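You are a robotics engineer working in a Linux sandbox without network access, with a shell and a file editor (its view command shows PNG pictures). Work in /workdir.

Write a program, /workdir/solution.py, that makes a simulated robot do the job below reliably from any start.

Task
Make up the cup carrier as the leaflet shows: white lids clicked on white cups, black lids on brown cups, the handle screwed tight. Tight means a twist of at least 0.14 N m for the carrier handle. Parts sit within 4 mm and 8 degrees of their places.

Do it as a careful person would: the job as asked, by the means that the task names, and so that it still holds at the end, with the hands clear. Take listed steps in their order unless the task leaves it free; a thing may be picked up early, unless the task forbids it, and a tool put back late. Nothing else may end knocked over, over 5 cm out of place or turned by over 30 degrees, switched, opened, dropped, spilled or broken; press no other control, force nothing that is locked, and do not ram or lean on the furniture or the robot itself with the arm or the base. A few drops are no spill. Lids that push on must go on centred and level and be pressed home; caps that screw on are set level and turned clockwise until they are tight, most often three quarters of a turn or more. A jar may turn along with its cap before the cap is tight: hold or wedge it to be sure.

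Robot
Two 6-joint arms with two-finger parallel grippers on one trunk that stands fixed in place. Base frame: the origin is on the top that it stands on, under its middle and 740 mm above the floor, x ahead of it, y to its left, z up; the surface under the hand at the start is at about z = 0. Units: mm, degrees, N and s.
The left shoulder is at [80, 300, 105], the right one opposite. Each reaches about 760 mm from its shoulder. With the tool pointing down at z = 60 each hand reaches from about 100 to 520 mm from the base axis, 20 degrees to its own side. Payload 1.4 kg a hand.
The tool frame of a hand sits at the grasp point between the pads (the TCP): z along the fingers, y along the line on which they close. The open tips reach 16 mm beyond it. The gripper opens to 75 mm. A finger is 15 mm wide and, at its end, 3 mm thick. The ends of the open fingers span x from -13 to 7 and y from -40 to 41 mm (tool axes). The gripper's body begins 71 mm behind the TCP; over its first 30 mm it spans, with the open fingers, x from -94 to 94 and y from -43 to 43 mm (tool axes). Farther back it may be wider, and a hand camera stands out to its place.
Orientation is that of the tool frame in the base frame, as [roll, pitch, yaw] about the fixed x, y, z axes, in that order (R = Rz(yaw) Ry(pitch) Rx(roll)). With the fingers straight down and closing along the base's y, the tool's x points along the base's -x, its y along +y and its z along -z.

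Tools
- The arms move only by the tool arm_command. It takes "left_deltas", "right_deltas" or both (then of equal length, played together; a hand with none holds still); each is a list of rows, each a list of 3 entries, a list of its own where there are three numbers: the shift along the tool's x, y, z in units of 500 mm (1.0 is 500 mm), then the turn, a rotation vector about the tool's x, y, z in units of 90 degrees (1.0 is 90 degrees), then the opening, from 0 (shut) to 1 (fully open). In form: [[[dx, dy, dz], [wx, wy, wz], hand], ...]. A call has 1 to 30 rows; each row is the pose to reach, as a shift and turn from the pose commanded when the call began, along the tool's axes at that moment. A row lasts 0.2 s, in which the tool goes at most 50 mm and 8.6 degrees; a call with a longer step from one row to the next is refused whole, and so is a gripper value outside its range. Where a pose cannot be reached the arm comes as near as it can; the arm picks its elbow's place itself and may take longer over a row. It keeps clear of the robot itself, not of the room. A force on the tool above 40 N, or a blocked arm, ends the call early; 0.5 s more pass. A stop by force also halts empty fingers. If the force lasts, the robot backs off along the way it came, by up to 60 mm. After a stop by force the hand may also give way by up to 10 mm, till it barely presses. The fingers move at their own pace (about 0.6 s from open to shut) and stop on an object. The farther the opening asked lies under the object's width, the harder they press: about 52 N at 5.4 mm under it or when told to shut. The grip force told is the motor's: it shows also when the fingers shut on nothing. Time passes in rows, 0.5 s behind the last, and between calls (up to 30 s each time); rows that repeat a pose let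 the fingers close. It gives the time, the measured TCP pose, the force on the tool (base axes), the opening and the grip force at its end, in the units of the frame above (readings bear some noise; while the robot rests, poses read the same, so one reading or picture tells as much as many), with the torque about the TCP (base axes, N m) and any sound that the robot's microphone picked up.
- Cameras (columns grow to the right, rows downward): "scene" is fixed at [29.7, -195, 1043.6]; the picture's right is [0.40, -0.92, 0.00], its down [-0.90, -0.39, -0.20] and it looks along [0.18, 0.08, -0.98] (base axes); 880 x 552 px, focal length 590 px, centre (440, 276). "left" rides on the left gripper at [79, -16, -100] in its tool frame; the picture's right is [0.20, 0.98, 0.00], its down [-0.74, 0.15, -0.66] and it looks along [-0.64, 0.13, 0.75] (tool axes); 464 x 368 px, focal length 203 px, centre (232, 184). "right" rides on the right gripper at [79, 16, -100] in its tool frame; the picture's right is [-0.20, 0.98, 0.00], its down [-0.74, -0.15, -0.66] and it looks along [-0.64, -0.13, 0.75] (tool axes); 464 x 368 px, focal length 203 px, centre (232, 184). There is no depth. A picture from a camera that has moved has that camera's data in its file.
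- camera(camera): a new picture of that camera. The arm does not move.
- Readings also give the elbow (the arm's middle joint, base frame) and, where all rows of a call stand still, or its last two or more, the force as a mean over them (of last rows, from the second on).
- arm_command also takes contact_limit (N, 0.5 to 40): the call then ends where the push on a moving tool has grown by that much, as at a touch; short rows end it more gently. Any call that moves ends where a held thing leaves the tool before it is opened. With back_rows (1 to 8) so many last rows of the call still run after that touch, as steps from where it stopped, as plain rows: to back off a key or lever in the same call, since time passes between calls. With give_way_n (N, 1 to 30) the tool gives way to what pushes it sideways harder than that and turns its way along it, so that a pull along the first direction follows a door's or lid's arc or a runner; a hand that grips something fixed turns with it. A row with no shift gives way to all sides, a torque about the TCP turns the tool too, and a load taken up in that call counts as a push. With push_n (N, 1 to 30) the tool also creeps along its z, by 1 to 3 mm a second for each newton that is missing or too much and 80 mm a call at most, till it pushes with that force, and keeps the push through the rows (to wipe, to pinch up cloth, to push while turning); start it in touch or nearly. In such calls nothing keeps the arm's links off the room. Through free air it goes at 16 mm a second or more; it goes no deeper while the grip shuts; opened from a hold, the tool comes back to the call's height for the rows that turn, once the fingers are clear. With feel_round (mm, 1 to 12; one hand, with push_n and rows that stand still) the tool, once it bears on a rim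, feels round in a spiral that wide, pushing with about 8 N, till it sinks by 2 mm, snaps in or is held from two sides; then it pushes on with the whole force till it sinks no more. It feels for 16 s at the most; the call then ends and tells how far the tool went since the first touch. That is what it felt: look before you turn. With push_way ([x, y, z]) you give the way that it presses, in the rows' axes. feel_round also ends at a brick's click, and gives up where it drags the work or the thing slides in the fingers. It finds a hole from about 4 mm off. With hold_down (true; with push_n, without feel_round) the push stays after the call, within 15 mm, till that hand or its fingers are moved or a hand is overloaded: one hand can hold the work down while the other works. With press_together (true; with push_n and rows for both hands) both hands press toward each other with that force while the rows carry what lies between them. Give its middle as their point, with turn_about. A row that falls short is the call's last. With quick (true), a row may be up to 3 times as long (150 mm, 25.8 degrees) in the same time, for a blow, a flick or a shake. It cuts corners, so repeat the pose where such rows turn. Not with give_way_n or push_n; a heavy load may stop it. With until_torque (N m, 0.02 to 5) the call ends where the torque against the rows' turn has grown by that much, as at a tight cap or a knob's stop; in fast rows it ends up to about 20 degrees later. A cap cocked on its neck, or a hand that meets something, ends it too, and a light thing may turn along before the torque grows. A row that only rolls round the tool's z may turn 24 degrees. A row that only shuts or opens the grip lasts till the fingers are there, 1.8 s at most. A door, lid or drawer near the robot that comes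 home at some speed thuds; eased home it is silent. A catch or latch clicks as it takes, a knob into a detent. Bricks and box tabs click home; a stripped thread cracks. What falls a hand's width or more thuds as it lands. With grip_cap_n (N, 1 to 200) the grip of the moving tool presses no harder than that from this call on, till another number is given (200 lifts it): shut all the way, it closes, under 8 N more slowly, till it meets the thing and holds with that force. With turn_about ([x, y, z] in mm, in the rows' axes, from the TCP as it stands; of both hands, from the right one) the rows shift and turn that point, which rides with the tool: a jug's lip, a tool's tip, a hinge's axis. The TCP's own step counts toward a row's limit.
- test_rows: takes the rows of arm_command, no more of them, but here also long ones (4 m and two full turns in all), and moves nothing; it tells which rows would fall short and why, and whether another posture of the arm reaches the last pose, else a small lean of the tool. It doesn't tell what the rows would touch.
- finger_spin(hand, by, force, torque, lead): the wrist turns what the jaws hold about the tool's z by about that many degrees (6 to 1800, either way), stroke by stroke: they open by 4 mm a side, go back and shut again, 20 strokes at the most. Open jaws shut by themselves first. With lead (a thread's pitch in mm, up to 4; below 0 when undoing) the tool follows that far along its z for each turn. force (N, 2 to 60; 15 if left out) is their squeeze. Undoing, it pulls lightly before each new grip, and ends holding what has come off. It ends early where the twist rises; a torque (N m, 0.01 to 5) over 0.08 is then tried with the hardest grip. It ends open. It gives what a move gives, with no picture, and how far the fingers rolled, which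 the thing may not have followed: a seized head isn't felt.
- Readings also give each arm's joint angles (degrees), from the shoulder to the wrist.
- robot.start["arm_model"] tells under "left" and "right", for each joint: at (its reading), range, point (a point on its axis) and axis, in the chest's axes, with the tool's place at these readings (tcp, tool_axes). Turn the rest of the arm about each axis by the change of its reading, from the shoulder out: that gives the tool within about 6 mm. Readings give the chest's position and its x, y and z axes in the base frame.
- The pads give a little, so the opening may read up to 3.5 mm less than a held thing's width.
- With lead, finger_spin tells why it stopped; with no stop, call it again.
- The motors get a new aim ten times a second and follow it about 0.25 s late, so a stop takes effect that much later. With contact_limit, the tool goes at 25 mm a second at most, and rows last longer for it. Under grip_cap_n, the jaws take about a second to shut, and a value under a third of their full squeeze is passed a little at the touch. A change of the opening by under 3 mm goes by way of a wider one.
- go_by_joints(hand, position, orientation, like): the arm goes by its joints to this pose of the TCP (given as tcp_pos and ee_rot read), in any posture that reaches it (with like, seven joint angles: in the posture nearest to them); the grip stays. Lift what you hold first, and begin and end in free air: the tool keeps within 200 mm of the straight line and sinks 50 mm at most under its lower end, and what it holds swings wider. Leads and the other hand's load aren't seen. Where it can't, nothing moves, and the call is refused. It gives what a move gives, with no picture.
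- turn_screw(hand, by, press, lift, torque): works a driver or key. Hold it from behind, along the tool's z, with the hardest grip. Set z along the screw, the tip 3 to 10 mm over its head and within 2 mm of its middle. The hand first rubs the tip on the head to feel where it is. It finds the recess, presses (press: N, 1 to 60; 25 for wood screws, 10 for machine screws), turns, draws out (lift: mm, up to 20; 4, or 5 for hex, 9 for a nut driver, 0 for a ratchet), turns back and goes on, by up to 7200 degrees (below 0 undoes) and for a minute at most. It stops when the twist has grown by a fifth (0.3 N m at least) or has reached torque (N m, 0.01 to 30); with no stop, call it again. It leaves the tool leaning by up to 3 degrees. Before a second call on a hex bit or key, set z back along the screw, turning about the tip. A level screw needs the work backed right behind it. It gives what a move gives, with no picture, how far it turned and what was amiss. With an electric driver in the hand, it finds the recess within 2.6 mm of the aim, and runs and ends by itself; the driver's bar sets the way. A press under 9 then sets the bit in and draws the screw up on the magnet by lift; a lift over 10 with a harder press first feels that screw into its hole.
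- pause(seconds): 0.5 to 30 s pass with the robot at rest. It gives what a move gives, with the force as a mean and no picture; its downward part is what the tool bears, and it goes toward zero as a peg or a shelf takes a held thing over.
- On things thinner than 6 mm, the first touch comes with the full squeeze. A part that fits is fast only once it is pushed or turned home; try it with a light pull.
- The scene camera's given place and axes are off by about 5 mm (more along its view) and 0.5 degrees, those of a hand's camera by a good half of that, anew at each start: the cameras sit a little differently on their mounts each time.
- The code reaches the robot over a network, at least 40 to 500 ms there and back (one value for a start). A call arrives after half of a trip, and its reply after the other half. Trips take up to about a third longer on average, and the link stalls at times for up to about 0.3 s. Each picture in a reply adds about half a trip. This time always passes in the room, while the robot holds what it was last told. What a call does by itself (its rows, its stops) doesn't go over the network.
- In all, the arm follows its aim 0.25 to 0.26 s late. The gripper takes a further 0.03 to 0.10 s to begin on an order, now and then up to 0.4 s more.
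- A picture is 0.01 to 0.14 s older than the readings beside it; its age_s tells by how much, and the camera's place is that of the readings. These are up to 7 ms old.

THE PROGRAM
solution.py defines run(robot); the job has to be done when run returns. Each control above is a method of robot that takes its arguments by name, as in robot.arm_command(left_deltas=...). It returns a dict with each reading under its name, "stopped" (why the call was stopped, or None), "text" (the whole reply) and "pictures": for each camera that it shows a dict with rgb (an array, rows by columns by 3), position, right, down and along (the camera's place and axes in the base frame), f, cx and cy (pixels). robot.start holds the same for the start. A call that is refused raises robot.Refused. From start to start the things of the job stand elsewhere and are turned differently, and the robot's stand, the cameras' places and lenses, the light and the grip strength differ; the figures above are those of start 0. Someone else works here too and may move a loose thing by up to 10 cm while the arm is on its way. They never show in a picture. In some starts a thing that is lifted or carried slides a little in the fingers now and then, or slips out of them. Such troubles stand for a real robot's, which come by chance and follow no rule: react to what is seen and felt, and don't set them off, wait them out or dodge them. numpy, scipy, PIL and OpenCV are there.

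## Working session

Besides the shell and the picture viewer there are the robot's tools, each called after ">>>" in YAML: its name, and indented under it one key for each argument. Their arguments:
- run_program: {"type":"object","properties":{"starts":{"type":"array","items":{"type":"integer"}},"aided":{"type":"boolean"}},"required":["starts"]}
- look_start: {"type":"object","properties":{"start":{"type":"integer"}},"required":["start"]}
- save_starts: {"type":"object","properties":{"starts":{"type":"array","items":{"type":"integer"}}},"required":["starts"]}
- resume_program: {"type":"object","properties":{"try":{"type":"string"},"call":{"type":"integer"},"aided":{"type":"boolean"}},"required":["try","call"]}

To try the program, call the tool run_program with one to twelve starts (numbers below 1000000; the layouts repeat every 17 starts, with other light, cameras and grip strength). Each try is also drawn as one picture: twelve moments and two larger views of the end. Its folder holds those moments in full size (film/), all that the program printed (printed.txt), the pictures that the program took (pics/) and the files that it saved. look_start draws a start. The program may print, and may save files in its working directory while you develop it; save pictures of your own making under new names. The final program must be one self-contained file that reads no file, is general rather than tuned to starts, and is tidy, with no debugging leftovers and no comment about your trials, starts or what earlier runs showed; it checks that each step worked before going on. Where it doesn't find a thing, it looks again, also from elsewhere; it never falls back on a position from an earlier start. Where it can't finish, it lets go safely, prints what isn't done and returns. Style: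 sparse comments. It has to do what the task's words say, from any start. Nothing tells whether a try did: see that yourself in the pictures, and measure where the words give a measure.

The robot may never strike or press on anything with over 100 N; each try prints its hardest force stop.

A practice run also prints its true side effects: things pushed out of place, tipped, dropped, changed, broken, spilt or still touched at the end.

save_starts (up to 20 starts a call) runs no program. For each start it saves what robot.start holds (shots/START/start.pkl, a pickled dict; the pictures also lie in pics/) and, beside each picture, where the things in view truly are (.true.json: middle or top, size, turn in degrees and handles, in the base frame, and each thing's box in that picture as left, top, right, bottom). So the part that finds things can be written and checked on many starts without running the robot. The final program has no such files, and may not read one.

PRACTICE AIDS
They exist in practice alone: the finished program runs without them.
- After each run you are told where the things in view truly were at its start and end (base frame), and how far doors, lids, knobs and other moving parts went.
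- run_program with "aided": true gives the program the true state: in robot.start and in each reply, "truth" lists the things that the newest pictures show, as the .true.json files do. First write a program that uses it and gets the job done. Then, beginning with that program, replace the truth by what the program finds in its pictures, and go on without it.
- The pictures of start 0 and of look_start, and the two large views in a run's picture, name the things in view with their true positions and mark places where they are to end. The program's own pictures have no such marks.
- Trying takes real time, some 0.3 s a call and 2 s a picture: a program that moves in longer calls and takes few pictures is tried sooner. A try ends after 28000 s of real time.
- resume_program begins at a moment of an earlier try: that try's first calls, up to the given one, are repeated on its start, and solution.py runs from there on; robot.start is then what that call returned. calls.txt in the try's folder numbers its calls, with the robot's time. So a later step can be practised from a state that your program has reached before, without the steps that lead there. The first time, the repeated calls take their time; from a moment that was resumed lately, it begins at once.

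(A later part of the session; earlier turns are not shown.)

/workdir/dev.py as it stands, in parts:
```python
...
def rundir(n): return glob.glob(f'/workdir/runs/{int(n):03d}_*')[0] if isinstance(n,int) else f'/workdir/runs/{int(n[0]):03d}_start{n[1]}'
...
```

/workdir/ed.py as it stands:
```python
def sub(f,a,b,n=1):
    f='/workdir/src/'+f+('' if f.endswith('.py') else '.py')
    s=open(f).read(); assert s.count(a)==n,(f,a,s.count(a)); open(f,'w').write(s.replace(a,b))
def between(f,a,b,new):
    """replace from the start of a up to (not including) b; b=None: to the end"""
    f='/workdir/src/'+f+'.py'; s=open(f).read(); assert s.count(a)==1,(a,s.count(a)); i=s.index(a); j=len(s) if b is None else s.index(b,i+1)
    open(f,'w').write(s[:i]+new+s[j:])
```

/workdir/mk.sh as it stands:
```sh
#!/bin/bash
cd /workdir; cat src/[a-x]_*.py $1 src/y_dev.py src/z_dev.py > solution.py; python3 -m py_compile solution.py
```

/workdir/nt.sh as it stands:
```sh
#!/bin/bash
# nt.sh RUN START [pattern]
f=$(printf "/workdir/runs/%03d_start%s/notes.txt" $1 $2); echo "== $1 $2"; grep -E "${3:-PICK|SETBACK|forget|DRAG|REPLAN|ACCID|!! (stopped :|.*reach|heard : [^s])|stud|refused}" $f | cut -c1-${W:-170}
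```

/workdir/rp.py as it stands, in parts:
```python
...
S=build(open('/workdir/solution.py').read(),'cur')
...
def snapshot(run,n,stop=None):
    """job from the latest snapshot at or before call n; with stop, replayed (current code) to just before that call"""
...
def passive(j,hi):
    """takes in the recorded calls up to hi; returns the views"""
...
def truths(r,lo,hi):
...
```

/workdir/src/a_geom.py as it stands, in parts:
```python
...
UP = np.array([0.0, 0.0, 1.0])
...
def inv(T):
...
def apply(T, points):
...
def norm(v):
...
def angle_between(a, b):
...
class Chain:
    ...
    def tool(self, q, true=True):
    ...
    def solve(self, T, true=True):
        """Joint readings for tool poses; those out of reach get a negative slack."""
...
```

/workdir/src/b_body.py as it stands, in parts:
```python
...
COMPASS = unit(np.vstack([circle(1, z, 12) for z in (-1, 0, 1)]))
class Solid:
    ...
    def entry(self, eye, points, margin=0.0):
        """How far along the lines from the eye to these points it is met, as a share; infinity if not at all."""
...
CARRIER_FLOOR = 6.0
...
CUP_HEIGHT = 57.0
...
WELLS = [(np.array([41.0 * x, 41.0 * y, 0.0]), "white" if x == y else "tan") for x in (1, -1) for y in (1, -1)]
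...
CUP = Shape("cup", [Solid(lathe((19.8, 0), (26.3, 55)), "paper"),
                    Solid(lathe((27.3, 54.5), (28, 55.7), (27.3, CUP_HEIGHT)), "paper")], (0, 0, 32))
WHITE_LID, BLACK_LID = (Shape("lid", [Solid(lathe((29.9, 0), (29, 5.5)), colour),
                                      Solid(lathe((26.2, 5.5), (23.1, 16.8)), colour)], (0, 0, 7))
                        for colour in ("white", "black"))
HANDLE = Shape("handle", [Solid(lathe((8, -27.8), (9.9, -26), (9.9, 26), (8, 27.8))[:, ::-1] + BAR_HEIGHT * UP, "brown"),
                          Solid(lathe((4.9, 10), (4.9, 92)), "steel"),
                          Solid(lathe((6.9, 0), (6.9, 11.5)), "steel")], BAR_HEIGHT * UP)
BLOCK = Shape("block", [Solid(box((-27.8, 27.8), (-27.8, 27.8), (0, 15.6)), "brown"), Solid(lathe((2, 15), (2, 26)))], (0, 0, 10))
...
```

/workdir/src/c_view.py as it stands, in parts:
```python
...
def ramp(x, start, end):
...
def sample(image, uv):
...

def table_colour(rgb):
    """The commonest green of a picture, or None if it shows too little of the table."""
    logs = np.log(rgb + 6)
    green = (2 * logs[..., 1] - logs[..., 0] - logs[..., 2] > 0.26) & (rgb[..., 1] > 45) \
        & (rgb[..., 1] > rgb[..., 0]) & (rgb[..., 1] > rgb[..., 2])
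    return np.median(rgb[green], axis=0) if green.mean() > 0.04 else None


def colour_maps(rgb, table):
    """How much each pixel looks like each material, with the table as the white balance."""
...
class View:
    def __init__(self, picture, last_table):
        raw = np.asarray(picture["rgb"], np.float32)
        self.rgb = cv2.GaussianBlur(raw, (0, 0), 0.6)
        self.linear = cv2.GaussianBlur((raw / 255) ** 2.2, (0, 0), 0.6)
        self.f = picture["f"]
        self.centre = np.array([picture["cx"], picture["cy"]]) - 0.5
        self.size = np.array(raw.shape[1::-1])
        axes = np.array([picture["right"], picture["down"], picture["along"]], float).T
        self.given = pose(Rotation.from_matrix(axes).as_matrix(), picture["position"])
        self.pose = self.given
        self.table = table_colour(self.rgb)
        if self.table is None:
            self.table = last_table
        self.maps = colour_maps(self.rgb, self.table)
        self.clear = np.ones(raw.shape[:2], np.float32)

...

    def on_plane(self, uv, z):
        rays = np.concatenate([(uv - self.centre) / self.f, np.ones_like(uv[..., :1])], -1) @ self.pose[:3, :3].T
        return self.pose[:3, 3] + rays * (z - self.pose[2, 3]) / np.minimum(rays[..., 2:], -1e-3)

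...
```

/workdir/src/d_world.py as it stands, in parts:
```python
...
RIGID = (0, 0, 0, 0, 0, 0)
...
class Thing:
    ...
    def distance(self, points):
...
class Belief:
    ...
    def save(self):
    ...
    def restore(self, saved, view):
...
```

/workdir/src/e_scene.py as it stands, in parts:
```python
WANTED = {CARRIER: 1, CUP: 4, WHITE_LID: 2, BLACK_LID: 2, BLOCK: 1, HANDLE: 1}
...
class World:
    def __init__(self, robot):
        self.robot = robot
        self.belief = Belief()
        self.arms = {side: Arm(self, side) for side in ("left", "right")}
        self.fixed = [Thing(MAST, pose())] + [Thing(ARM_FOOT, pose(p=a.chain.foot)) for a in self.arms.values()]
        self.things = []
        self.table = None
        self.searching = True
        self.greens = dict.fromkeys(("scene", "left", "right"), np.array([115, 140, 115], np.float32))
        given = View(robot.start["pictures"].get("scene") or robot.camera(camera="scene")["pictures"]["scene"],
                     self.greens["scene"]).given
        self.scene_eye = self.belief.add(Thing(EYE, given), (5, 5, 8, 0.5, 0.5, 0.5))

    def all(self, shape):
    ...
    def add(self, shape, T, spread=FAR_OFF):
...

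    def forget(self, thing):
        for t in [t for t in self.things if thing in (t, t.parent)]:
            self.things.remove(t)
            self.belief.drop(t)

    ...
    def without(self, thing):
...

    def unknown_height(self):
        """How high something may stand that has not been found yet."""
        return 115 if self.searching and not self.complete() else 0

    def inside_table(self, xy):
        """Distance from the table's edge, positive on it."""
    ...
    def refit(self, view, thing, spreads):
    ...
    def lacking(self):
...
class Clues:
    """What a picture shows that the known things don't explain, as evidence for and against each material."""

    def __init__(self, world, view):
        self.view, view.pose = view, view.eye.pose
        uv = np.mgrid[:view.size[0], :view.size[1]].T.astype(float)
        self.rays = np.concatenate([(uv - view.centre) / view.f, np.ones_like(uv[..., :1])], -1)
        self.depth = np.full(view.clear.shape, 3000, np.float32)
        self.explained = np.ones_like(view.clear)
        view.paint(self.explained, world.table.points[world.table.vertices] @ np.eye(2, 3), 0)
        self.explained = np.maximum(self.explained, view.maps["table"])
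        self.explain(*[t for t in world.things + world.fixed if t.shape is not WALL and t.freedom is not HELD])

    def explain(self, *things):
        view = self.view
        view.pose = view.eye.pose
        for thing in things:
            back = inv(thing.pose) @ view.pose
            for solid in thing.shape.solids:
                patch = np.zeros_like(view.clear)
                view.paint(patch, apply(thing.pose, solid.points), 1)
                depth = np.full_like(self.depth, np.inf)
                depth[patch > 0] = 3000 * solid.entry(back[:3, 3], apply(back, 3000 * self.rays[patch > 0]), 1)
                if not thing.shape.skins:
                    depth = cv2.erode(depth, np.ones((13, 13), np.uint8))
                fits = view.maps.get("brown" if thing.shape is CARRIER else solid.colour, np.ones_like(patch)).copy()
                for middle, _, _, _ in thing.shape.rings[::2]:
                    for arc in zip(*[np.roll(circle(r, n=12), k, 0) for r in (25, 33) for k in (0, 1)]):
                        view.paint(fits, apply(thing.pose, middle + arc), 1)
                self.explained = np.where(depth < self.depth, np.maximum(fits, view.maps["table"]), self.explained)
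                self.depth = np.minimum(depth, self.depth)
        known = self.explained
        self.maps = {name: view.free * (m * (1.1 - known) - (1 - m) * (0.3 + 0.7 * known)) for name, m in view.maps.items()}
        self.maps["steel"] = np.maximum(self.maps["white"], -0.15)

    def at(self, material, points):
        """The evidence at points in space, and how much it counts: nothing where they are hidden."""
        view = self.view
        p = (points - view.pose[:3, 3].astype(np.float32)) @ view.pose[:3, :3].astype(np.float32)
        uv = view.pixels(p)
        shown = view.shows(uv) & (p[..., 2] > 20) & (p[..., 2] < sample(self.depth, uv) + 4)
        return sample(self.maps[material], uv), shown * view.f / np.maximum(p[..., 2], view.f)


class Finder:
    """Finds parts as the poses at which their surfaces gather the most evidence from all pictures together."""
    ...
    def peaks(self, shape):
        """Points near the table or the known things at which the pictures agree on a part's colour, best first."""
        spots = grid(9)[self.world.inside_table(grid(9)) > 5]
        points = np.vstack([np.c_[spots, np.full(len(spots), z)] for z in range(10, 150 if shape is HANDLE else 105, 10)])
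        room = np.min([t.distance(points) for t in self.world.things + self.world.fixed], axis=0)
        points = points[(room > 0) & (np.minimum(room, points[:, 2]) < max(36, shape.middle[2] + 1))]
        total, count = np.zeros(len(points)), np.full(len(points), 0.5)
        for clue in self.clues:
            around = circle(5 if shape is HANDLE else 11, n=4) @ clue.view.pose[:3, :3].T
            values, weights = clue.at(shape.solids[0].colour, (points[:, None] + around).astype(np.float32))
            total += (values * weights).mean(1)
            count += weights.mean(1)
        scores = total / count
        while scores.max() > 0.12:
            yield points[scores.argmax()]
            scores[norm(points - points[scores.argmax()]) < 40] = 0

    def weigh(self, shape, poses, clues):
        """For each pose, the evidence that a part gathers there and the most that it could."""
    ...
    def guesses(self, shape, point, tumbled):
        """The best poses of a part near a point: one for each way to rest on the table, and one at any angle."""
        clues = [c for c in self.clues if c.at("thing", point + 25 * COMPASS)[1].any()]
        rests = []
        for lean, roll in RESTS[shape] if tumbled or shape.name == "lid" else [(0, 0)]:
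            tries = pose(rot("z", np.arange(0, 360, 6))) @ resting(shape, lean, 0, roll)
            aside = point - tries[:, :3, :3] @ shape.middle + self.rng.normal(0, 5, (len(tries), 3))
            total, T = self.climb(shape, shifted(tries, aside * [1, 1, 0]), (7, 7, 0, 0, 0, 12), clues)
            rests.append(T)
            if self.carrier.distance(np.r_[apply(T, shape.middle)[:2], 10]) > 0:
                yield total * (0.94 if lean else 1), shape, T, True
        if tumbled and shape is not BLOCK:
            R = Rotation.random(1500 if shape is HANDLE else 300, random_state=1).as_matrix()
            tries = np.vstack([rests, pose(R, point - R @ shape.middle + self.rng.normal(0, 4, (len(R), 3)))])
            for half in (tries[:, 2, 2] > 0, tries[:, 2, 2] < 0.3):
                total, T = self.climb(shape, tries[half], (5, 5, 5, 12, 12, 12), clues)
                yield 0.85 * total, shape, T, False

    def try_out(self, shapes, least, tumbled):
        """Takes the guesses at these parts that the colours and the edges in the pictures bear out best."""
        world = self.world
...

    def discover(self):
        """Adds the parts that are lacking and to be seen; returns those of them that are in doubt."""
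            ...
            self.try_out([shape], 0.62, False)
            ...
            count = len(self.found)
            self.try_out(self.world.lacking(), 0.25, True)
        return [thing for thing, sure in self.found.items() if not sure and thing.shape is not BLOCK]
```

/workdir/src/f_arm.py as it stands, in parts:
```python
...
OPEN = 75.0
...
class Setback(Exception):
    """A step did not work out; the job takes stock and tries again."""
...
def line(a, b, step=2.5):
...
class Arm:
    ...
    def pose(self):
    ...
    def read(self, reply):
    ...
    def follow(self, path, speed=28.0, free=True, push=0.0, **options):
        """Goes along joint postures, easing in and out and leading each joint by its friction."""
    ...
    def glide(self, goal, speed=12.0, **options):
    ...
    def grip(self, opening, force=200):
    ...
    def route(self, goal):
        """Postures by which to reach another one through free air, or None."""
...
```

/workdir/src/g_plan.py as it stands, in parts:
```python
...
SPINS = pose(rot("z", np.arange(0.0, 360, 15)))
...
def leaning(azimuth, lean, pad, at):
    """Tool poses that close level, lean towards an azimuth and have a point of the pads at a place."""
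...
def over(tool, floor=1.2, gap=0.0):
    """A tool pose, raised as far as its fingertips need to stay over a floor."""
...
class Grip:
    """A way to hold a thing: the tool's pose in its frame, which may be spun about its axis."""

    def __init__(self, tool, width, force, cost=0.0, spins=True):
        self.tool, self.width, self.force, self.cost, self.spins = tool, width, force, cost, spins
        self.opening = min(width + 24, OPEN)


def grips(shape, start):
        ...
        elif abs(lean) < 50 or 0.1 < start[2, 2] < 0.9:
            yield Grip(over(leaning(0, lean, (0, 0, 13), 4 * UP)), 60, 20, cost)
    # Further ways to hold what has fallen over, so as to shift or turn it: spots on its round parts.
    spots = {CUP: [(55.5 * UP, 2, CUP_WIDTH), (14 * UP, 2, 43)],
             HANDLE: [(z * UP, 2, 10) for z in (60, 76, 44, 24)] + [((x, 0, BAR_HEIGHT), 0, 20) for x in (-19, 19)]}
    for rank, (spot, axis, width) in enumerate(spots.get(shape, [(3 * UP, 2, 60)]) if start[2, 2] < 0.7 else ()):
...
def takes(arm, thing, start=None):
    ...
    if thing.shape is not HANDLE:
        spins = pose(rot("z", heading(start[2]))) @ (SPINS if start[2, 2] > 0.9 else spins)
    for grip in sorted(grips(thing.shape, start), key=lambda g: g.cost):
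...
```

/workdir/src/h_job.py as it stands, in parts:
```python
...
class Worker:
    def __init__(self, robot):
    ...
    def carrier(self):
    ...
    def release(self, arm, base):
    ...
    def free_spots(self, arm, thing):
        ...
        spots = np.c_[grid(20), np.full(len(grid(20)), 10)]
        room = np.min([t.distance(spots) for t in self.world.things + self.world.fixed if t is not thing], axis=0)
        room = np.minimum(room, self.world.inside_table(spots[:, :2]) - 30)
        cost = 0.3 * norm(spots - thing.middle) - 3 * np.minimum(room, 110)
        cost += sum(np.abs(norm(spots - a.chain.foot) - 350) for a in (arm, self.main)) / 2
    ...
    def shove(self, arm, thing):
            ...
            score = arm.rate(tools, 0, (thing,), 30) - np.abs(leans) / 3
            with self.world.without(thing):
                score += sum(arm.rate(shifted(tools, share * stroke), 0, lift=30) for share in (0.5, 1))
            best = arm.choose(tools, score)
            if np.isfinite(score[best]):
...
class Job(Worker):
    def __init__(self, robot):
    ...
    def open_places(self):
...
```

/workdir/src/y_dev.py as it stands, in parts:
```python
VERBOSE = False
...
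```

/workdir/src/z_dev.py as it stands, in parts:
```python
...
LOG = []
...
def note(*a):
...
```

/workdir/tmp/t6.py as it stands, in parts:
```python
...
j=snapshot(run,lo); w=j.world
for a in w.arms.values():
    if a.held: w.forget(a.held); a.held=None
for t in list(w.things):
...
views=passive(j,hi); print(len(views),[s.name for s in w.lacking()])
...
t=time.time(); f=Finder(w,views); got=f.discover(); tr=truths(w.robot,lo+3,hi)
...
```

```bash
cd /workdir; python3 - <<'EOF'
from ed import *
sub('g_plan', '''    def __init__(self, tool, width, force, cost=0.0, spins=True):
        self.tool, self.width, self.force, self.cost, self.spins = tool, width, force, cost, spins
        self.opening = min(width + 24, OPEN)
''', '''    def __init__(self, tool, width, force, cost=0.0, spins=True, spare=24):
        self.tool, self.width, self.force, self.cost, self.spins = tool, width, force, cost, spins
        self.opening = min(width + spare, OPEN)
''')
sub('g_plan', '''            yield Grip(over(leaning(0, lean, (0, 0, 13), 4 * UP)), 60, 20, cost)
''', '''            yield Grip(over(leaning(0, lean, (0, 0, 13), 4 * UP)), 60, 20, cost)
            if start[2, 3] > 20:
                yield Grip(over(leaning(0, lean, (0, 0, 13), 11 * UP), 8), 51, 12, cost + 4, spare=15)
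''')
sub('g_plan', '''(SPINS if start[2, 2] > 0.9 else spins)''', '''(SPINS if start[2, 2] > 0.75 else spins)''')
sub('e_scene', '''    def forget(self, thing):
''', '''    def lose(self, thing):
        self.last_seen[thing.shape] = thing.middle
        self.forget(thing)

    def forget(self, thing):
''')
sub('e_scene', '''        self.things = []
        self.table = None
''', '''        self.things = []
        self.last_seen = {}
        self.table = None
''')
between('e_scene', '    def try_out(self', '    def discover(self', '''    def seats(self, shape):
        """The poses in which a part would sit in a well or on a cup."""
        if shape is CUP:
            return [self.carrier.pose @ pose(p=at + CARRIER_FLOOR * UP) for at, _ in WELLS]
        return [cup.pose @ pose(p=(CUP_HEIGHT - 3) * UP) for cup in self.world.all(CUP)
                if shape.name == "lid" and all(t.parent is not cup for t in self.world.things)]

    def try_out(self, shapes, least, tumbled):
        """Takes the guesses at these parts that the colours and the edges in the pictures bear out best."""
        world = self.world
        self.clues = [Clues(world, view) for view in self.views]
        queue = [(np.inf, t.shape, t.pose, t.plain, False) for t in self.hints if t.shape in shapes]
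        queue += [(np.inf, shape, T, shape is CUP, False) for shape in shapes for T in self.seats(shape)]
        queue += [(*guess, False) for shape in shapes
                  for point in itertools.islice(self.peaks(shape), 2 + 2 * (WANTED[shape] - len(world.all(shape))))
                  for guess in self.guesses(shape, point, tumbled)]
        while queue:
            queue.sort(key=lambda guess: guess[0])
            shape, T, plain, rated = queue.pop()[1:]
            total, most = np.ravel(self.weigh(shape, T[None], self.clues))
            note("   cand", shape.name, apply(T, shape.middle), int(angle_between(T[:3, 2], UP)), plain, int(total), total / (most + 1)) if VERBOSE and total > 0.1 * most else None  # dev
            if shape not in world.lacking() or total < least * most + 200:
                continue
            thing = world.add(shape, T, (4, 4, 0.15, 0.15, 0.15, 5) if plain else (3, 3, 3, 4, 4, 4))
            before, verdicts, qualities = world.belief.save(), [], [0.7]
            for view in self.views:
                view.pose = view.eye.pose
                verdicts.append(world.refit(view, thing, [RIGID]))
                qualities += [thing.quality] * (verdicts[-1] != "hidden")
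            seen, missed = verdicts.count("seen"), verdicts.count("missed") + 3 * verdicts.count("gone")
            share, quality = total / most, np.mean(qualities)
            far = ramp(norm(thing.middle - world.last_seen.get(shape, thing.middle)), 200, 500)
            likely = seen + (shape is BLOCK) > missed * (1.1 - share / 2 if tumbled else 2.5) \\
                and (share > 0.62 or share + 2 * (quality - 0.75) > 0.2 + 0.2 * far)
            worth = total * (quality / 0.9) ** 2
            note("     ->", thing.middle, int(thing.lean), "".join(v[0] for v in verdicts), quality, likely) if VERBOSE else None  # dev
            if likely and (rated or not queue or worth > queue[-1][0]):
                note("  found", shape.name, thing.middle, int(thing.lean), plain, share, "".join(v[0] for v in verdicts if v != "hidden"), quality)  # dev
                thing.credit, thing.plain = 2, plain
                self.found[thing] = plain and share > 0.5 and seen > max(3 * missed, 1) and quality > 0.73
                for clue in self.clues:
                    clue.explain(thing)
                continue
            if likely:
                queue.append((worth, shape, T, plain, True))
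            world.belief.restore(before, self.views[0])
            world.forget(thing)
            for view in self.views:
                view.pose = view.eye.pose

''')
sub('e_scene', 'self.try_out(self.world.lacking(), 0.25, True)', 'self.try_out(self.world.lacking(), 0.12, True)')
EOF
grep -n "forget" src/h_job.py; sed -i 's/    job=U(open(f,.rb.)).load()/&; job.world.__dict__.setdefault("last_seen",{})/' rp.py; sed -i 's/if a.held: w.forget/if a.held: w.lose/' tmp/t6.py; ./mk.sh;  python3 tmp/t6.py 25_14 279 300 2>&1 | cut -c1-200 | tail -30; grep -H "PICK.*lid.* 1[0-9][0-9]\.[0-9]* w" runs/*/notes.txt | cut -c1-150
```

```text
82:                    world.forget(thing)
104:            world.forget(thing)
137:                    self.world.forget(t)
169:                self.world.forget(thing)
214:        self.world.forget(arm.held)
453:            self.world.forget(plan.thing)
538:                    self.world.forget(arm.held)
8 ['lid']
[0]    cand lid [904.9 -58.8   9.8] 180 True 362 0.19
[0]    cand lid [896.3 -43.9   7. ] 0 True 317 0.2
[0]    cand lid [868.1 -21.9   9.8] 180 True 253 0.21
[0]    cand lid [873.8 -19.8   7. ] 0 True 230 0.19
[0]    cand lid [ 392.1 -206.3   66.5] 37 False 1477 0.23
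[0]      -> [ 389.9 -205.3   66.7] 37 shhhsssh 0.64 False
[0]    cand lid [ 390.7 -200.3   61.8] 149 False 1430 0.21
[0]      -> [ 390.5 -198.8   60.6] 159 shhhsssh 0.7 False
[0]    cand lid [ 386.4 -200.1   68.3] 14 False 1401 0.21
[0]      -> [ 388.3 -199.3   67.8] 5 shhssssh 0.84 True
[0]   found lid [ 388.3 -199.3   67.8] 5 False 0.21 sssss 0.84
[0]    cand lid [910.6 -69.2  19. ] 156 False 425 0.16
[0]    cand lid [887.  -69.4  32. ] 83 False 411 0.18
[0]    cand lid [906.3 -58.2   9.8] 180 True 379 0.19
[0]    cand lid [900.6 -45.5   7. ] 0 True 299 0.18
[0]    cand lid [866.9 -19.5   9.8] 180 True 290 0.23
[0]    cand lid [871.7 -17.5   7. ] 0 True 268 0.21
[0]    cand lid [862.9 -26.2  21. ] 169 False 293 0.22
[0]    cand lid [865.6 -23.   20. ] 21 False 290 0.21
t 6.936604976654053 [('lid', False, [3.0, -7.0])]
[('sip lid', [391.0, -201.0, 69.0], 13), ('sip lid', [426.0, -482.0, 9.0], 0), ('sip lid', [291.0, -192.0, 67.0], 0), ('sip lid', [689.0, -346.0, 9.0], 0)]
```

```bash
cd /workdir; sed -i -e '82s/forget/lose/;137s/forget/lose/;169s/forget/lose/;214s/forget/lose/;453s/forget/lose/;538s/forget/lose/' src/h_job.py
cat > tmp/acc2.py <<'EOF'


QUOTA = {'cup': 0, 'lid': 2, 'handle': 2}
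_bring = Worker.bring
_ACC = {}
def _accident_bring(self, plan, last):
    rng = _ACC.setdefault('rng', np.random.default_rng(int(self.world.robot.start['pictures']['scene']['rgb'].sum()) + 1 if 'scene' in self.world.robot.start['pictures'] else 5))
    arm, n = plan.arm, len(self.open_places())
    if plan.place.base and _ACC.get(n, 0) < QUOTA[plan.thing.shape.name]:
        _ACC[n] = _ACC.get(n, 0) + 1
        path = arm.route(arm.chain.solve(plan.tool(plan.place.lift)))
        if path:
            qs = np.vstack([line(a, b, 0.5) for a, b in zip([arm.q, *path], path)])
            at = (arm.chain.tool(qs) @ arm.held.state)[:, :3, 3]
            near = np.flatnonzero(norm((at - self.carrier.at)[:, :2]) < 115)
            if rng.random() < 0.4 or not len(near):
                arm.follow(path); arm.glide(plan.tool(rng.uniform(last + 10, plan.place.lift)))
            else:
                k = rng.choice(near); arm.follow([*qs[:k:6], qs[k]])
            note('ACCIDENT', arm.held.shape.name, apply(inv(self.carrier.pose), arm.held.at), arm.held.lean)
            arm.grip(OPEN)
            raise Setback('test drop')
    return _bring(self, plan, last)
Worker.bring = _accident_bring
def _no_stroke(self, arm, handle, push):
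    self.release(arm, self.carrier); handle.fitted = True
Job.stroke = _no_stroke
_find = Worker.find_parts
def _find2(self, *a):
    had = list(self.world.things); _find(self, *a)
    if _ACC:
        for t in self.world.things:
            if t not in had:
                tr = [x for _, n, _, o in LOG[-12:] if n == 'camera' for x in (o.get('truth') or []) if t.shape.name in x['name']]
                c = apply(t.pose, [0, 0, {'handle': 55, 'cup': 28.5, 'lid': 8.5}.get(t.shape.name, 10)])
                if tr:
                    x = min(tr, key=lambda x: norm(c - x['centre']))
                    note('LANDED', t.shape.name, apply(inv(self.carrier.pose), x['centre']), x.get('tilt'), 'mine', c - x['centre'], int(t.lean))
Worker.find_parts = _find2
EOF
sed -i 's/ACCID|/ACCID|LANDED|/' nt.sh; ./mk.sh tmp/acc2.py
```

```text
(no output)
```

>>> run_program:
  starts: [12,14,1,8]
  aided: true

```text
start 12: the program did not end by itself; ended at 865 s after 392 calls; force stops 0; side effects: none; picture: runs/027_start12/film.png
truly, at the start (base frame, mm): cup carrier middle [376.0, -158.0, 24.0], turned -145.0 degrees; tasting cup middle [142.0, -171.0, 29.0], turned -42.0 degrees; tasting cup middle [202.0, -65.0, 29.0], turned -137.0 degrees; tasting cup middle [160.0, 25.0, 29.0], turned -111.0 degrees; tasting cup middle [87.0, -92.0, 29.0], turned -6.0 degrees; sip lid middle [490.0, -299.0, 9.0], turned 129.0 degrees; sip lid middle [203.0, -399.0, 9.0], turned -130.0 degrees; sip lid middle [220.0, -264.0, 9.0], turned -25.0 degrees; sip lid middle [612.0, -186.0, 9.0], turned -141.0 degrees; carrier handle middle [386.0, -335.0, 55.0], turned -143.0 degrees; peg block middle [548.0, -428.0, 13.0], turned -45.0 degrees; leaflet middle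 [458.0, 94.0, 133.0], turned -44.0 degrees
truly, at the end (base frame, mm): cup carrier middle [376.0, -158.0, 24.0], turned -145.0 degrees; tasting cup middle [365.0, -215.0, 35.0], turned -52.0 degrees; tasting cup middle [433.0, -168.0, 35.0], turned 168.0 degrees; tasting cup middle [385.0, -101.0, 35.0], turned -162.0 degrees; tasting cup middle [318.0, -149.0, 35.0], turned -61.0 degrees; sip lid middle [385.0, -102.0, 68.0], turned -139.0 degrees; sip lid middle [203.0, -399.0, 9.0], turned -130.0 degrees; sip lid middle [242.0, -57.0, 9.0], turned -160.0 degrees; sip lid middle [612.0, -186.0, 9.0], turned -141.0 degrees; carrier handle middle [386.0, -335.0, 55.0], turned -143.0 degrees; leaflet middle [458.0, 94.0, 133.0], turned -44.0 degrees; peg block middle [548.0, -428.0, 13.0], turned -45.0 degrees
Looking again: test drop
Looking again: test drop
Looking again: a lid is not where it was

start 14: the program ran to its end; ended at 1346 s after 608 calls; force stops 0; side effects: none; picture: runs/027_start14/film.png
truly, at the start (base frame, mm): cup carrier middle [346.0, -191.0, 24.0], turned -45.0 degrees; tasting cup middle [479.0, -90.0, 29.0], turned 82.0 degrees; tasting cup middle [263.0, -51.0, 29.0], turned -127.0 degrees; tasting cup middle [181.0, -250.0, 29.0], turned 9.0 degrees; tasting cup middle [114.0, -18.0, 29.0], turned 11.0 degrees; sip lid middle [555.0, -239.0, 9.0], turned 2.0 degrees; sip lid middle [426.0, -482.0, 9.0], turned 131.0 degrees; sip lid middle [576.0, -533.0, 9.0], turned 155.0 degrees; sip lid middle [689.0, -346.0, 9.0], turned 177.0 degrees; carrier handle middle [517.0, -319.0, 55.0], turned -8.0 degrees; leaflet middle [556.0, 60.0, 133.0], turned -44.0 degrees
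truly, at the end (base frame, mm): cup carrier middle [346.0, -191.0, 24.0], turned -45.0 degrees; tasting cup middle [288.0, -191.0, 35.0], turned 75.0 degrees; tasting cup middle [347.0, -133.0, 35.0], turned 152.0 degrees; tasting cup middle [404.0, -190.0, 35.0], turned 40.0 degrees; tasting cup middle [346.0, -249.0, 35.0], turned -19.0 degrees; sip lid middle [404.0, -190.0, 68.0], turned -24.0 degrees; sip lid middle [347.0, -133.0, 67.0], turned 105.0 degrees; sip lid middle [288.0, -191.0, 68.0], turned -169.0 degrees; sip lid middle [475.0, 10.0, 30.0], turned -153.0 degrees; carrier handle middle [517.0, -319.0, 55.0], turned -8.0 degrees; leaflet middle [556.0, 60.0, 133.0], turned -44.0 degrees; peg block middle [619.0, -428.0, 13.0], turned -45.0 degrees
Looking again: test drop
Looking again: test drop
Looking again: test drop
Looking again: test drop
Looking again: test drop
Looking again: a lid is missing
Looking again: a lid is missing
Looking again: a lid is missing
Looking again: there is no way to take the lid
Not done: black lid, brown handle
cpu 252

start 1: the program ran to its end; ended at 1340 s after 672 calls; force stops 0; side effects: none; picture: runs/027_start1/film.png
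truly, at the start (base frame, mm): cup carrier middle [320.0, -214.0, 24.0], turned -44.0 degrees; tasting cup middle [208.0, -118.0, 29.0], turned 101.0 degrees; tasting cup middle [132.0, 70.0, 29.0], turned -86.0 degrees; tasting cup middle [292.0, -34.0, 29.0], turned -131.0 degrees; tasting cup middle [206.0, 16.0, 29.0], turned 20.0 degrees; sip lid middle [491.0, -235.0, 9.0], turned 138.0 degrees; sip lid middle [260.0, -377.0, 9.0], turned -177.0 degrees; sip lid middle [477.0, -427.0, 9.0], turned 94.0 degrees; sip lid middle [643.0, -290.0, 9.0], turned -108.0 degrees; carrier handle middle [579.0, -452.0, 55.0], turned 54.0 degrees; peg block middle [556.0, -504.0, 13.0], turned -66.0 degrees; leaflet middle [464.0, 41.0, 133.0], turned -45.0 degrees
truly, at the end (base frame, mm): cup carrier middle [320.0, -214.0, 24.0], turned -44.0 degrees; tasting cup middle [262.0, -214.0, 35.0], turned 10.0 degrees; tasting cup middle [319.0, -157.0, 35.0], turned 168.0 degrees; tasting cup middle [378.0, -213.0, 35.0], turned -146.0 degrees; tasting cup middle [322.0, -271.0, 35.0], turned -44.0 degrees; sip lid middle [378.0, -213.0, 67.0], turned 87.0 degrees; sip lid middle [180.0, -235.0, 9.0], turned -120.0 degrees; sip lid middle [262.0, -214.0, 67.0], turned 149.0 degrees; sip lid middle [319.0, -157.0, 67.0], turned -116.0 degrees; carrier handle middle [579.0, -452.0, 55.0], turned 54.0 degrees; leaflet middle [464.0, 41.0, 133.0], turned -45.0 degrees
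Looking again: test drop
Looking again: test drop
Looking again: test drop
Looking again: a lid is not where it was
Looking again: test drop
Looking again: test drop
Looking again: test drop
Looking again: a lid is not where it was
Looking again: the left arm stopped: out of reach
Looking again: the left arm stopped: out of reach
Looking again: the left arm stopped: out of reach
Looking again: the left arm stopped: out of reach
Looking again: the left arm stopped: out of reach
Looking again: the left arm stopped: out of reach
Looking again: the left arm stopped: out of reach
Looking again: the left arm stopped: out of reach
Looking again: the left arm stopped: out of reach
Looking again: the left arm stopped: out of reach
Looking again: the left arm stopped: out of reach
Not done: black lid, brown handle
cpu 223

start 8: the program ran to its end; ended at 1604 s after 672 calls; force stops 0; side effects: none; picture: runs/027_start8/film.png
truly, at the start (base frame, mm): cup carrier middle [369.0, -173.0, 24.0], turned 166.0 degrees; tasting cup middle [225.0, -347.0, 29.0], turned 160.0 degrees; tasting cup middle [141.0, -200.0, 29.0], turned -63.0 degrees; tasting cup middle [220.0, 16.0, 29.0], turned -176.0 degrees; tasting cup middle [133.0, -54.0, 29.0], turned 47.0 degrees; sip lid middle [527.0, -252.0, 9.0], turned -30.0 degrees; sip lid middle [344.0, -480.0, 9.0], turned 89.0 degrees; sip lid middle [453.0, -601.0, 9.0], turned -43.0 degrees; sip lid middle [503.0, -368.0, 9.0], turned -70.0 degrees; carrier handle middle [437.0, -488.0, 55.0], turned 50.0 degrees; leaflet middle [545.0, 8.0, 133.0], turned -38.0 degrees; peg block middle [583.0, -463.0, 13.0], turned -45.0 degrees
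truly, at the end (base frame, mm): cup carrier middle [369.0, -173.0, 24.0], turned 166.0 degrees; tasting cup middle [419.0, -142.0, 35.0], turned -111.0 degrees; tasting cup middle [400.0, -223.0, 35.0], turned -28.0 degrees; tasting cup middle [321.0, -204.0, 35.0], turned 156.0 degrees; tasting cup middle [340.0, -124.0, 35.0], turned 2.0 degrees; sip lid middle [321.0, -204.0, 68.0], turned -47.0 degrees; sip lid middle [344.0, -480.0, 9.0], turned 89.0 degrees; sip lid middle [419.0, -142.0, 68.0], turned -3.0 degrees; sip lid middle [503.0, -368.0, 9.0], turned -70.0 degrees; carrier handle middle [437.0, -488.0, 55.0], turned 50.0 degrees; peg block middle [583.0, -463.0, 13.0], turned -45.0 degrees; leaflet middle [545.0, 8.0, 133.0], turned -38.0 degrees
Looking again: test drop
Looking again: test drop
Looking again: test drop
Looking again: test drop
Looking again: a lid is missing
Looking again: a lid is missing
Looking again: a lid is missing
Looking again: a lid is missing
Not done: white lid, black lid, black lid, brown handle
cpu 299
```

```bash
cd /workdir; for s in 12 14 1 8; do W=140 ./nt.sh 27 $s "PICK.*(lid|handle)|SETBACK [^t]|SETBACK the |ACCID|LANDED|DRAG|REPLAN|truth sip|clicked" | uniq | head -48; done; tail -5 runs/027_start12/notes.txt; tail -3 runs/027_start12/calls.txt; cat runs/027_start12/printed.txt
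```

```text
== 27 12
[173] PICK right lid white [ 215.5 -263.3   -0.1] 0.09 w 60 lean 10.09 -8.45
[188] ACCIDENT lid [-61.6   5.4 101.8] 2.26
[209] LANDED lid [-152.3   10.4    8.4] 180 mine [-3.4  0.1 -0.6] 179
[209] PICK right lid white [ 485.7 -297.4    0.2] 0.17 w 60 lean 10.16 -9.26
[226] ACCIDENT lid [40.9 41.  88.2] 0.15
[297] PICK right lid white [ 237.4 -237.1   17. ] 179.94 w 60 lean 35.0 -49.68
[337] PICK right lid white [239.2   5.4   0. ] 0.0 w 60 lean 15.0 -7.24
[339] SETBACK a lid is not where it was []
[368] LANDED lid [-47.3 157.1   8.7] 0 mine [-3.4  1.2 -0.7] 6
== 27 14
[155] PICK right lid white [ 571.6 -530.8    0.4] 0.1 w 60 lean 30.0 -9.26
[174] ACCIDENT lid [ 40.8  44.1 101.9] 0.67
[204] LANDED lid [38.2 40.9 67.7] 0 mine [-2.5  1.7 -0.1] 0
[214]    truth sip lid [288.0, -191.0, 68.0] mine-true [-0.6 -0.3 -0.2] {'yaw': -169.0, 'tilt': 0, 'foot_top_z': [59.0, 76.0]}
[214] PICK right lid white [ 551.9 -237.6    0.2] 0.3 w 60 lean 15.08 -10.06
[227] ACCIDENT lid [-39.8 -40.7  93.8] 0.3
[255] LANDED lid [-42.9 -42.   67.6] 0 mine [-2.9  1.5 -0. ] 0
[262]    truth sip lid [404.0, -190.0, 68.0] mine-true [-0.8 -0.1 -0.2] {'yaw': -23.0, 'tilt': 0, 'foot_top_z': [59.0, 76.0]}
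[262] PICK right lid black [ 423.2 -480.5   -0.3] 0.09 w 60 lean 14.94 -7.58
[276] ACCIDENT lid [-54.2  -6.5 158.5] 8.74
[302] LANDED lid [-58.7  -5.2  78.6] 15 mine [-2.5  1.5 -1.1] 14
[302] PICK right lid black [ 387.3 -223.5   69.7] 14.63 w 60 lean 29.37 -10.55
[316] ACCIDENT lid [-44.3   0.8 153.6] 16.39
[343] LANDED lid [-46.6   3.9  77.6] 16 mine [-2.2  2.1 -0.4] 16
[343] PICK right lid black [ 373.6 -221.3   69.4] 16.34 w 60 lean 31.34 -9.41
[371]   clicked True [ 0.2  0.2 -1.6] 4
[377] PICK right lid black [ 686.1 -345.2   -0.2] 0.02 w 60 lean 44.98 -16.06
[395] ACCIDENT lid [  38.1 -101.6  236. ] 17.2
[454] SETBACK a lid is missing []
[511] SETBACK a lid is missing []
[568] SETBACK a lid is missing []
[605] LANDED lid [  48.7 -233.9   29.6] 59 mine [323.   -6.7  -6.5] 132
== 27 1
[180] PICK right lid white [ 476.3 -419.6   -0.2] 0.26 w 60 lean 25.25 -7.66
[195] ACCIDENT lid [30.2 35.2 99.9] 0.09
[225] LANDED lid [ 0.3 32.8 60.5] 40 mine [-3.1  6.5  0.1] 39
[229] PICK right lid white [ 286.4 -221.3   54.6] 39.92 w 60 lean 4.92 -16.34
[243] ACCIDENT lid [ 15.5  32.9 103.8] 37.42
[273] LANDED lid [ 0.6 33.2 60.5] 40 mine [-2.5  6.7 -0.2] 39
[277] PICK right lid white [ 287.  -221.4   54.2] 39.35 w 60 lean 4.35 -16.85
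[299]   clicked True [-0.4  0.5 -0.6] 4
[304] PICK right lid white [ 488.8 -226.5   -0.1] 0.16 w 60 lean 15.08 -8.59
[317] ACCIDENT lid [-78.6 -64.7 120.7] 3.65
[338] LANDED lid [-154.5  -80.7    8.4] 180 mine [-1.   8.4 -0.7] 179
[339] PICK right lid white [ 484.  -246.6   16.8] 179.99 w 60 lean 45.0 -34.41
[370] SETBACK a lid is not where it was []
[389] LANDED lid [-194.6  137.5    8.4] 0 mine [ 0.7  6.8 -0.5] 0
[389] PICK right lid white [ 364.7 -434.2   -0. ] 0.04 w 60 lean 10.04 -6.38
[404] ACCIDENT lid [-41.7 -40.3  97.3] 0.25
[432] LANDED lid [-47.2 -36.8  67.5] 0 mine [-2.2  6.9 -0. ] 0
[446] PICK right lid white [ 374.8 -206.    59.2] 0.44 w 60 lean 14.62 -13.47
[469]   clicked True [-0.7 -0.5 -0.9] 4
[476] PICK right lid black [ 258.9 -371.5   -0.2] 0.02 w 60 lean 10.0 -8.34
[490] ACCIDENT lid [-42.2  78.6 123.1] 8.89
[546] LANDED lid [ 46.2 112.3   8.5] 180 mine [-2.1  9.  -7.3] 171
[547] PICK right lid black [ 641.8 -280.4   -0.1] 0.11 w 60 lean 34.91 -9.94
[562] ACCIDENT lid [ 41.3 -38.6  79.8] 0.15
[591] LANDED lid [ 35.2 -37.4  67.5] 0 mine [-3.3  5.9 -0.1] 0
[605] PICK right lid black [ 314.6 -150.1   59.3] 0.57 w 60 lean 19.5 -13.92
[630]   clicked True [-0.3 -0.2 -0.5] 4
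[640] DRAG lid [ 205.  -246.9   10.2] [-52.  30.   0.] 0 40 0
[658] SETBACK a lid is not where it was []
[661] SETBACK the left arm stopped: out of reach []
[662] SETBACK the left arm stopped: out of reach []
[663] SETBACK the left arm stopped: out of reach []
[664] SETBACK the left arm stopped: out of reach []
[665] SETBACK the left arm stopped: out of reach []
[666] SETBACK the left arm stopped: out of reach []
[667] SETBACK the left arm stopped: out of reach []
[668] SETBACK the left arm stopped: out of reach []
[669] SETBACK the left arm stopped: out of reach []
[670] SETBACK the left arm stopped: out of reach []
[671] SETBACK the left arm stopped: out of reach []
== 27 8
[154] PICK right lid white [ 516.  -249.3   -0.1] 0.19 w 60 lean 15.05 -7.27
[172] ACCIDENT lid [40.7 40.6 91.4] 0.19
[202] LANDED lid [28.7 40.1 67.6] 0 mine [-11.6   2.7  -0.4] 1
[219] PICK right lid white [ 308.4 -200.9   59.4] 0.36 w 60 lean 14.82 -13.44
[236] ACCIDENT lid [ 40.   43.2 103.9] 0.34
[314] LANDED lid [29.2 40.3 67.6] 0 mine [-10.8   1.2   0. ] 0
[324]    truth sip lid [321.0, -204.0, 68.0] mine-true [-1.1 -0.4  0.1] {'yaw': -47.0, 'tilt': 0, 'foot_top_z': [59.0, 76.0]}
[327] PICK right lid white [ 442.9 -601.2    0.3] 0.19 w 60 lean 19.87 -7.86
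[344] ACCIDENT lid [-39.9 -38.   84.2] 0.16
[390] LANDED lid [-49.6 -39.3  68.6] 5 mine [-9.9  1.   0.1] 4
[403] PICK right lid white [ 407.4 -144.7   60.7] 4.48 w 60 lean 19.36 -13.92
[416] ACCIDENT lid [-39.6 -41.4  85.2] 0.13
[481] SETBACK a lid is missing []
[541] SETBACK a lid is missing []
[602] SETBACK a lid is missing []
[669] SETBACK a lid is missing []
[337] PICK right lid white [239.2   5.4   0. ] 0.0 w 60 lean 15.0 -7.24
[339] SETBACK a lid is not where it was []
[359]   found lid [238.3 -56.    7. ] 0 True 1.05 sssss 0.71
[368]   found lid [238.4 -55.8   6.8] 6 False 1.06 ssssssss 0.8
[368] LANDED lid [-47.3 157.1   8.7] 0 mine [-3.4  1.2 -0.7] 6
390 861.1 s camera
391 864.8 s arm_command
392 865.1 s camera
Looking again: test drop
Looking again: test drop
Looking again: a lid is not where it was
```

```bash
cd /workdir; ls runs/027_start12 | grep -v jpg | tail -8; ls -la runs/027_start12/*.txt runs/027_start12/log.pkl runs/027_start12/ov0392.jpg runs/027_start12/ov0390.jpg --time-style=full-iso; free -m; ls runs/027_start12/pics | tail -5; head -c 600 runs/027_start12/pics/$(ls runs/027_start12/pics | grep json | tail -1)
```

```text
step0137.pkl
step0157.pkl
step0172.pkl
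step0187.pkl
step0209.pkl
step0223.pkl
step0281.pkl
step0335.pkl
-rw-r--r-- 1 agent agent  8616 1970-01-01 00:00:00.000000000 +0000 runs/027_start12/calls.txt
-rw-r--r-- 1 agent agent  3115 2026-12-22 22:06:29.438305434 +0000 runs/027_start12/notes.txt
-rw-r--r-- 1 agent agent 85397 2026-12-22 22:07:22.460972824 +0000 runs/027_start12/ov0390.jpg
-rw-r--r-- 1 agent agent 73454 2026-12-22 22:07:25.070302936 +0000 runs/027_start12/ov0392.jpg
-rw-r--r-- 1 agent agent    91 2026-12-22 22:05:33.494326432 +0000 runs/027_start12/printed.txt
               total        used        free      shared  buff/cache   available
Mem:            3984         354        3463          13         403        3630
Swap:              0           0           0
437_right.png
439_right.json
439_right.png
441_right.json
441_right.png
{"position": [326.8, -199.3, 236.3], "right": [-0.7555, 0.6505, 0.0776], "down": [0.362, 0.3157, 0.8771], "along": [0.5461, 0.6908, -0.4739], "f": 202.9, "cx": 232.0, "cy": 184.0, "age_s": 0.013}ls: cannot access 'runs/027_start12/log.pkl': No such file or directory
```

```bash
cd /workdir; python3 - <<'EOF'
from ed import *
sub('c_view', '''        self.rgb = cv2.GaussianBlur(raw, (0, 0), 0.6)
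''', '''        rgb = cv2.GaussianBlur(raw, (0, 0), 0.6)
        self.rgb = rgb.astype(np.uint8)  # dev
''')
sub('c_view', 'table_colour(self.rgb)', 'table_colour(rgb)')
sub('c_view', 'colour_maps(self.rgb, self.table)', 'colour_maps(rgb, self.table)')
sub('e_scene', '''    def __init__(self, world, view):
        self.view, view.pose = view, view.eye.pose
        uv = np.mgrid[:view.size[0], :view.size[1]].T.astype(float)
        self.rays = np.concatenate([(uv - view.centre) / view.f, np.ones_like(uv[..., :1])], -1)
''', '''    def __init__(self, world, view):
        self.view, view.pose = view, view.eye.pose
''')
sub('e_scene', '''                depth[patch > 0] = 3000 * solid.entry(back[:3, 3], apply(back, 3000 * self.rays[patch > 0]), 1)
''', '''                ends = apply(back, 3000 * view.rays(np.argwhere(patch)[:, ::-1]))
                depth[patch > 0] = 3000 * np.hstack([solid.entry(back[:3, 3], some, 1)
                                                     for some in np.array_split(ends, 1 + len(ends) // 4000)])
''')
sub('e_scene', '''        known = self.explained
        self.maps = {name: view.free * (m * (1.1 - known) - (1 - m) * (0.3 + 0.7 * known)) for name, m in view.maps.items()}
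        self.maps["steel"] = np.maximum(self.maps["white"], -0.15)
''', '''        self.maps = {}

    def evidence(self, material):
        if material not in self.maps:
            like, known = self.view.maps["white" if material == "steel" else material], self.explained
            evidence = self.view.free * (like * (1.1 - known) - (1 - like) * (0.3 + 0.7 * known))
            self.maps[material] = np.maximum(evidence, -0.15 if material == "steel" else -1)
        return self.maps[material]
''')
sub('e_scene', 'return sample(self.maps[material], uv), shown', 'return sample(self.evidence(material), uv), shown')
sub('e_scene', 'c.at("thing", point + 25 * COMPASS)', 'c.at(shape.solids[0].colour, point + 25 * COMPASS)')
sub('c_view', '''    def on_plane(self, uv, z):
        rays = np.concatenate([(uv - self.centre) / self.f, np.ones_like(uv[..., :1])], -1) @ self.pose[:3, :3].T
''', '''    def rays(self, uv):
        return np.c_[(uv - self.centre) / self.f, np.ones(len(uv))]

    def on_plane(self, uv, z):
        rays = self.rays(uv) @ self.pose[:3, :3].T
''')
sub('e_scene', '''        points = np.vstack([np.c_[spots, np.full(len(spots), z)] for z in range(10, 150 if shape is HANDLE else 105, 10)])
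        room = np.min([t.distance(points) for t in self.world.things + self.world.fixed], axis=0)
''', '''        levels = [np.c_[spots, np.full(len(spots), z)] for z in range(10, 150 if shape is HANDLE else 105, 10)]
        points, room = np.vstack(levels), np.hstack([self.world.room(level) for level in levels])
''')
sub('e_scene', '''    def unknown_height(self):''', '''    def room(self, points):
        return np.min([t.distance(points) for t in self.things + self.fixed], axis=0)

    def unknown_height(self):''')
sub('h_job', '''        room = np.min([t.distance(spots) for t in self.world.things + self.world.fixed if t is not thing], axis=0)
        room = np.minimum(room, self.world.inside_table(spots[:, :2]) - 30)
''', '''        with self.world.without(thing):
            room = np.minimum(self.world.room(spots), self.world.inside_table(spots[:, :2]) - 30)
''')
EOF
grep -n "on_plane" src/*.py; ./mk.sh; cat > tmp/t8.py <<'EOF'
exec(open('/workdir/rp.py').read())
S._OUT=io.StringIO()
import resource
for a in sys.argv[1:]:
  run=tuple(map(int,a.split('_')))
  for f in sorted(glob.glob(rundir(run)+'/back*.pkl'))[:6]:
    lo=int(f[-8:-4]); j=snapshot(run,lo); w=j.world
    if not j.main.held: continue
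    sh=j.main.held.shape; w.lose(j.main.held); j.main.held=None
    views=passive(j,lo+22); F=Finder(w,views); F.clues=[Clues(w,v) for v in views]; tr=truths(w.robot,lo+3,lo+22)
    for sh in (WHITE_LID,BLACK_LID):
     for T in F.seats(sh):
      total,most=np.ravel(F.weigh(sh,T[None],F.clues)); th=w.add(sh,T,(3,3,3,4,4,4)); b=w.belief.save(); vs='';q=[.7]
      for v in views:
        v.pose=v.eye.pose; vs+=w.refit(v,th,[RIGID])[0]; q+=[th.quality]*(vs[-1]!='h')
      d=min(norm(T[:3,3]+8*UP-t['centre']) for t in tr if 'lid' in t['name'])
      if sh is WHITE_LID or total>0: print(a,lo,sh.solids[0].colour,'near %3.0f'%d,'%.2f'%(total/most),vs,'%.2f'%np.mean(q),(th.at-T[:3,3]).round(1))
      w.belief.restore(b,views[0]); w.forget(th)
      for v in views: v.pose=v.eye.pose
EOF
export OMP_NUM_THREADS=1; python3 tmp/t8.py 27_8 27_14 > tmp/o1.txt & python3 tmp/t8.py 27_1 > tmp/o2.txt;  python3 tmp/t6.py 27_8 418 481 2>&1 | tail -1; wait; cat tmp/o1.txt tmp/o2.txt | sort -k6 -n -r | head -40
```

```text
src/c_view.py:68:    def on_plane(self, uv, z):
src/e_scene.py:201:        spots = view.on_plane(np.argwhere(green[::3, ::3])[:, ::-1] * 3.0, 0)[:, :2]
MB 648
27_14 228 white near   3 0.23 shhhsssh 0.87 [ 0.2  0.6 -1.3]
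27_14 175 white near   3 0.19 shhhsssh 0.88 [-0.4 -0.1 -1.1]
27_1 405 white near   8 0.19 mhhhsssh 0.77 [-1.3 -0.8 -1.3]
27_8 237 white near  12 0.14 shhhsssh 0.81 [-0.4 -0.4 -2.1]
27_8 173 white near  11 0.14 shhhsssh 0.85 [-0.5 -1.1 -1.7]
27_8 345 white near  10 0.12 mhhhhshs 0.76 [-0.7 -0.8 -0.5]
27_8 417 white near  10 0.11 shhhhshs 0.86 [ 0.2  0.3 -3.6]
27_8 237 white near 106 0.01 mhhhhshs 0.54 [-4.2 -3.2 -5.3]
27_8 173 white near 107 0.01 mhhhhshs 0.54 [-3.3 -3.4 -5.4]
27_1 244 white near  84 -0.03 mhhhssmh 0.51 [-2.5 -1.8 -4.2]
27_1 318 white near 113 -0.04 mhhhsssh 0.56 [-2.6 -0.6 -6.6]
27_1 244 white near  41 -0.04 shhhsmmh 0.52 [-5.5 -3.9 -5.8]
27_1 196 white near  84 -0.04 shhsmmmh 0.61 [-0.2 -0.4 -0.5]
27_1 196 white near  41 -0.04 shhhsmmh 0.44 [-5.7 -4.2 -6.2]
27_14 175 white near 113 -0.10 shhhsmsh 0.60 [-1.1 -0.7 -8. ]
27_14 396 white near  79 -0.15 shhmmmmhs 0.52 [ 0.6 -1.3 -2.3]
27_14 175 white near  79 -0.15 shhmsmmh 0.52 [ 1.1 -2.9 -0.3]
27_8 417 white near  81 -0.16 shhhmshm 0.62 [-0.6 -2.4  0.7]
27_8 417 white near  71 -0.16 shhmmmmh 0.57 [-0.2 -0.1 -1.1]
27_8 345 white near  81 -0.16 shhhsshm 0.64 [-1.1 -0.1 -3.9]
27_8 345 white near  71 -0.16 shhmmmmh 0.54 [ 0.2  0.1 -1.1]
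27_8 237 white near  82 -0.16 shhhsshm 0.67 [-1.1 -0.  -3.9]
27_8 237 white near  69 -0.16 shhsmmmh 0.59 [-0.1  0.4 -0.3]
27_8 173 white near  81 -0.16 shhhsshm 0.64 [-1.1 -0.3 -3.6]
27_8 173 white near  70 -0.16 shhmmmmh 0.48 [ 0.2  0.  -1.2]
27_14 228 white near  80 -0.16 shhmmmmh 0.51 [ 0.5 -1.7 -1.9]
27_1 491 white near  83 -0.16 mhhhssms 0.57 [-1.4 -0.3 -4.9]
27_1 318 white near  83 -0.16 shhhmmmm 0.51 [-0.2 -0.2 -0.6]
27_1 244 white near  84 -0.16 shhhmmss 0.64 [ 0.4  1.2 -6. ]
27_1 244 white near  43 -0.16 shhssmmh 0.68 [ 0.6  0.4 -3.8]
27_1 196 white near  83 -0.16 shhhmssm 0.64 [ 0.4  0.8 -4.5]
27_1 405 white near  83 -0.17 shhhmsss 0.67 [ 1.5  2.  -8.2]
27_1 196 white near  43 -0.17 shhssmmh 0.68 [ 0.4  0.7 -5.9]
27_14 277 white near  82 -0.18 mhhhssssh 0.62 [-3.  -1.2 -4.6]
27_14 228 white near  82 -0.18 shhhmssm 0.54 [ 1.1 -2.9 -1.1]
27_14 175 white near  82 -0.18 shhhmssm 0.54 [ 1.  -2.7 -1. ]
27_1 318 white near  77 -0.18 shhmsmmh 0.56 [ 1.4  0.7 -5.9]
27_14 277 white near  51 -0.19 mhhssmmhm 0.49 [ 0.2  0.5 -1.4]
27_1 491 white near  77 -0.19 shhmsssh 0.63 [ 1.8  1.3 -6.7]
27_1 405 white near  77 -0.19 shhmsmmh 0.63 [ 0.7  0.5 -4.1]
```

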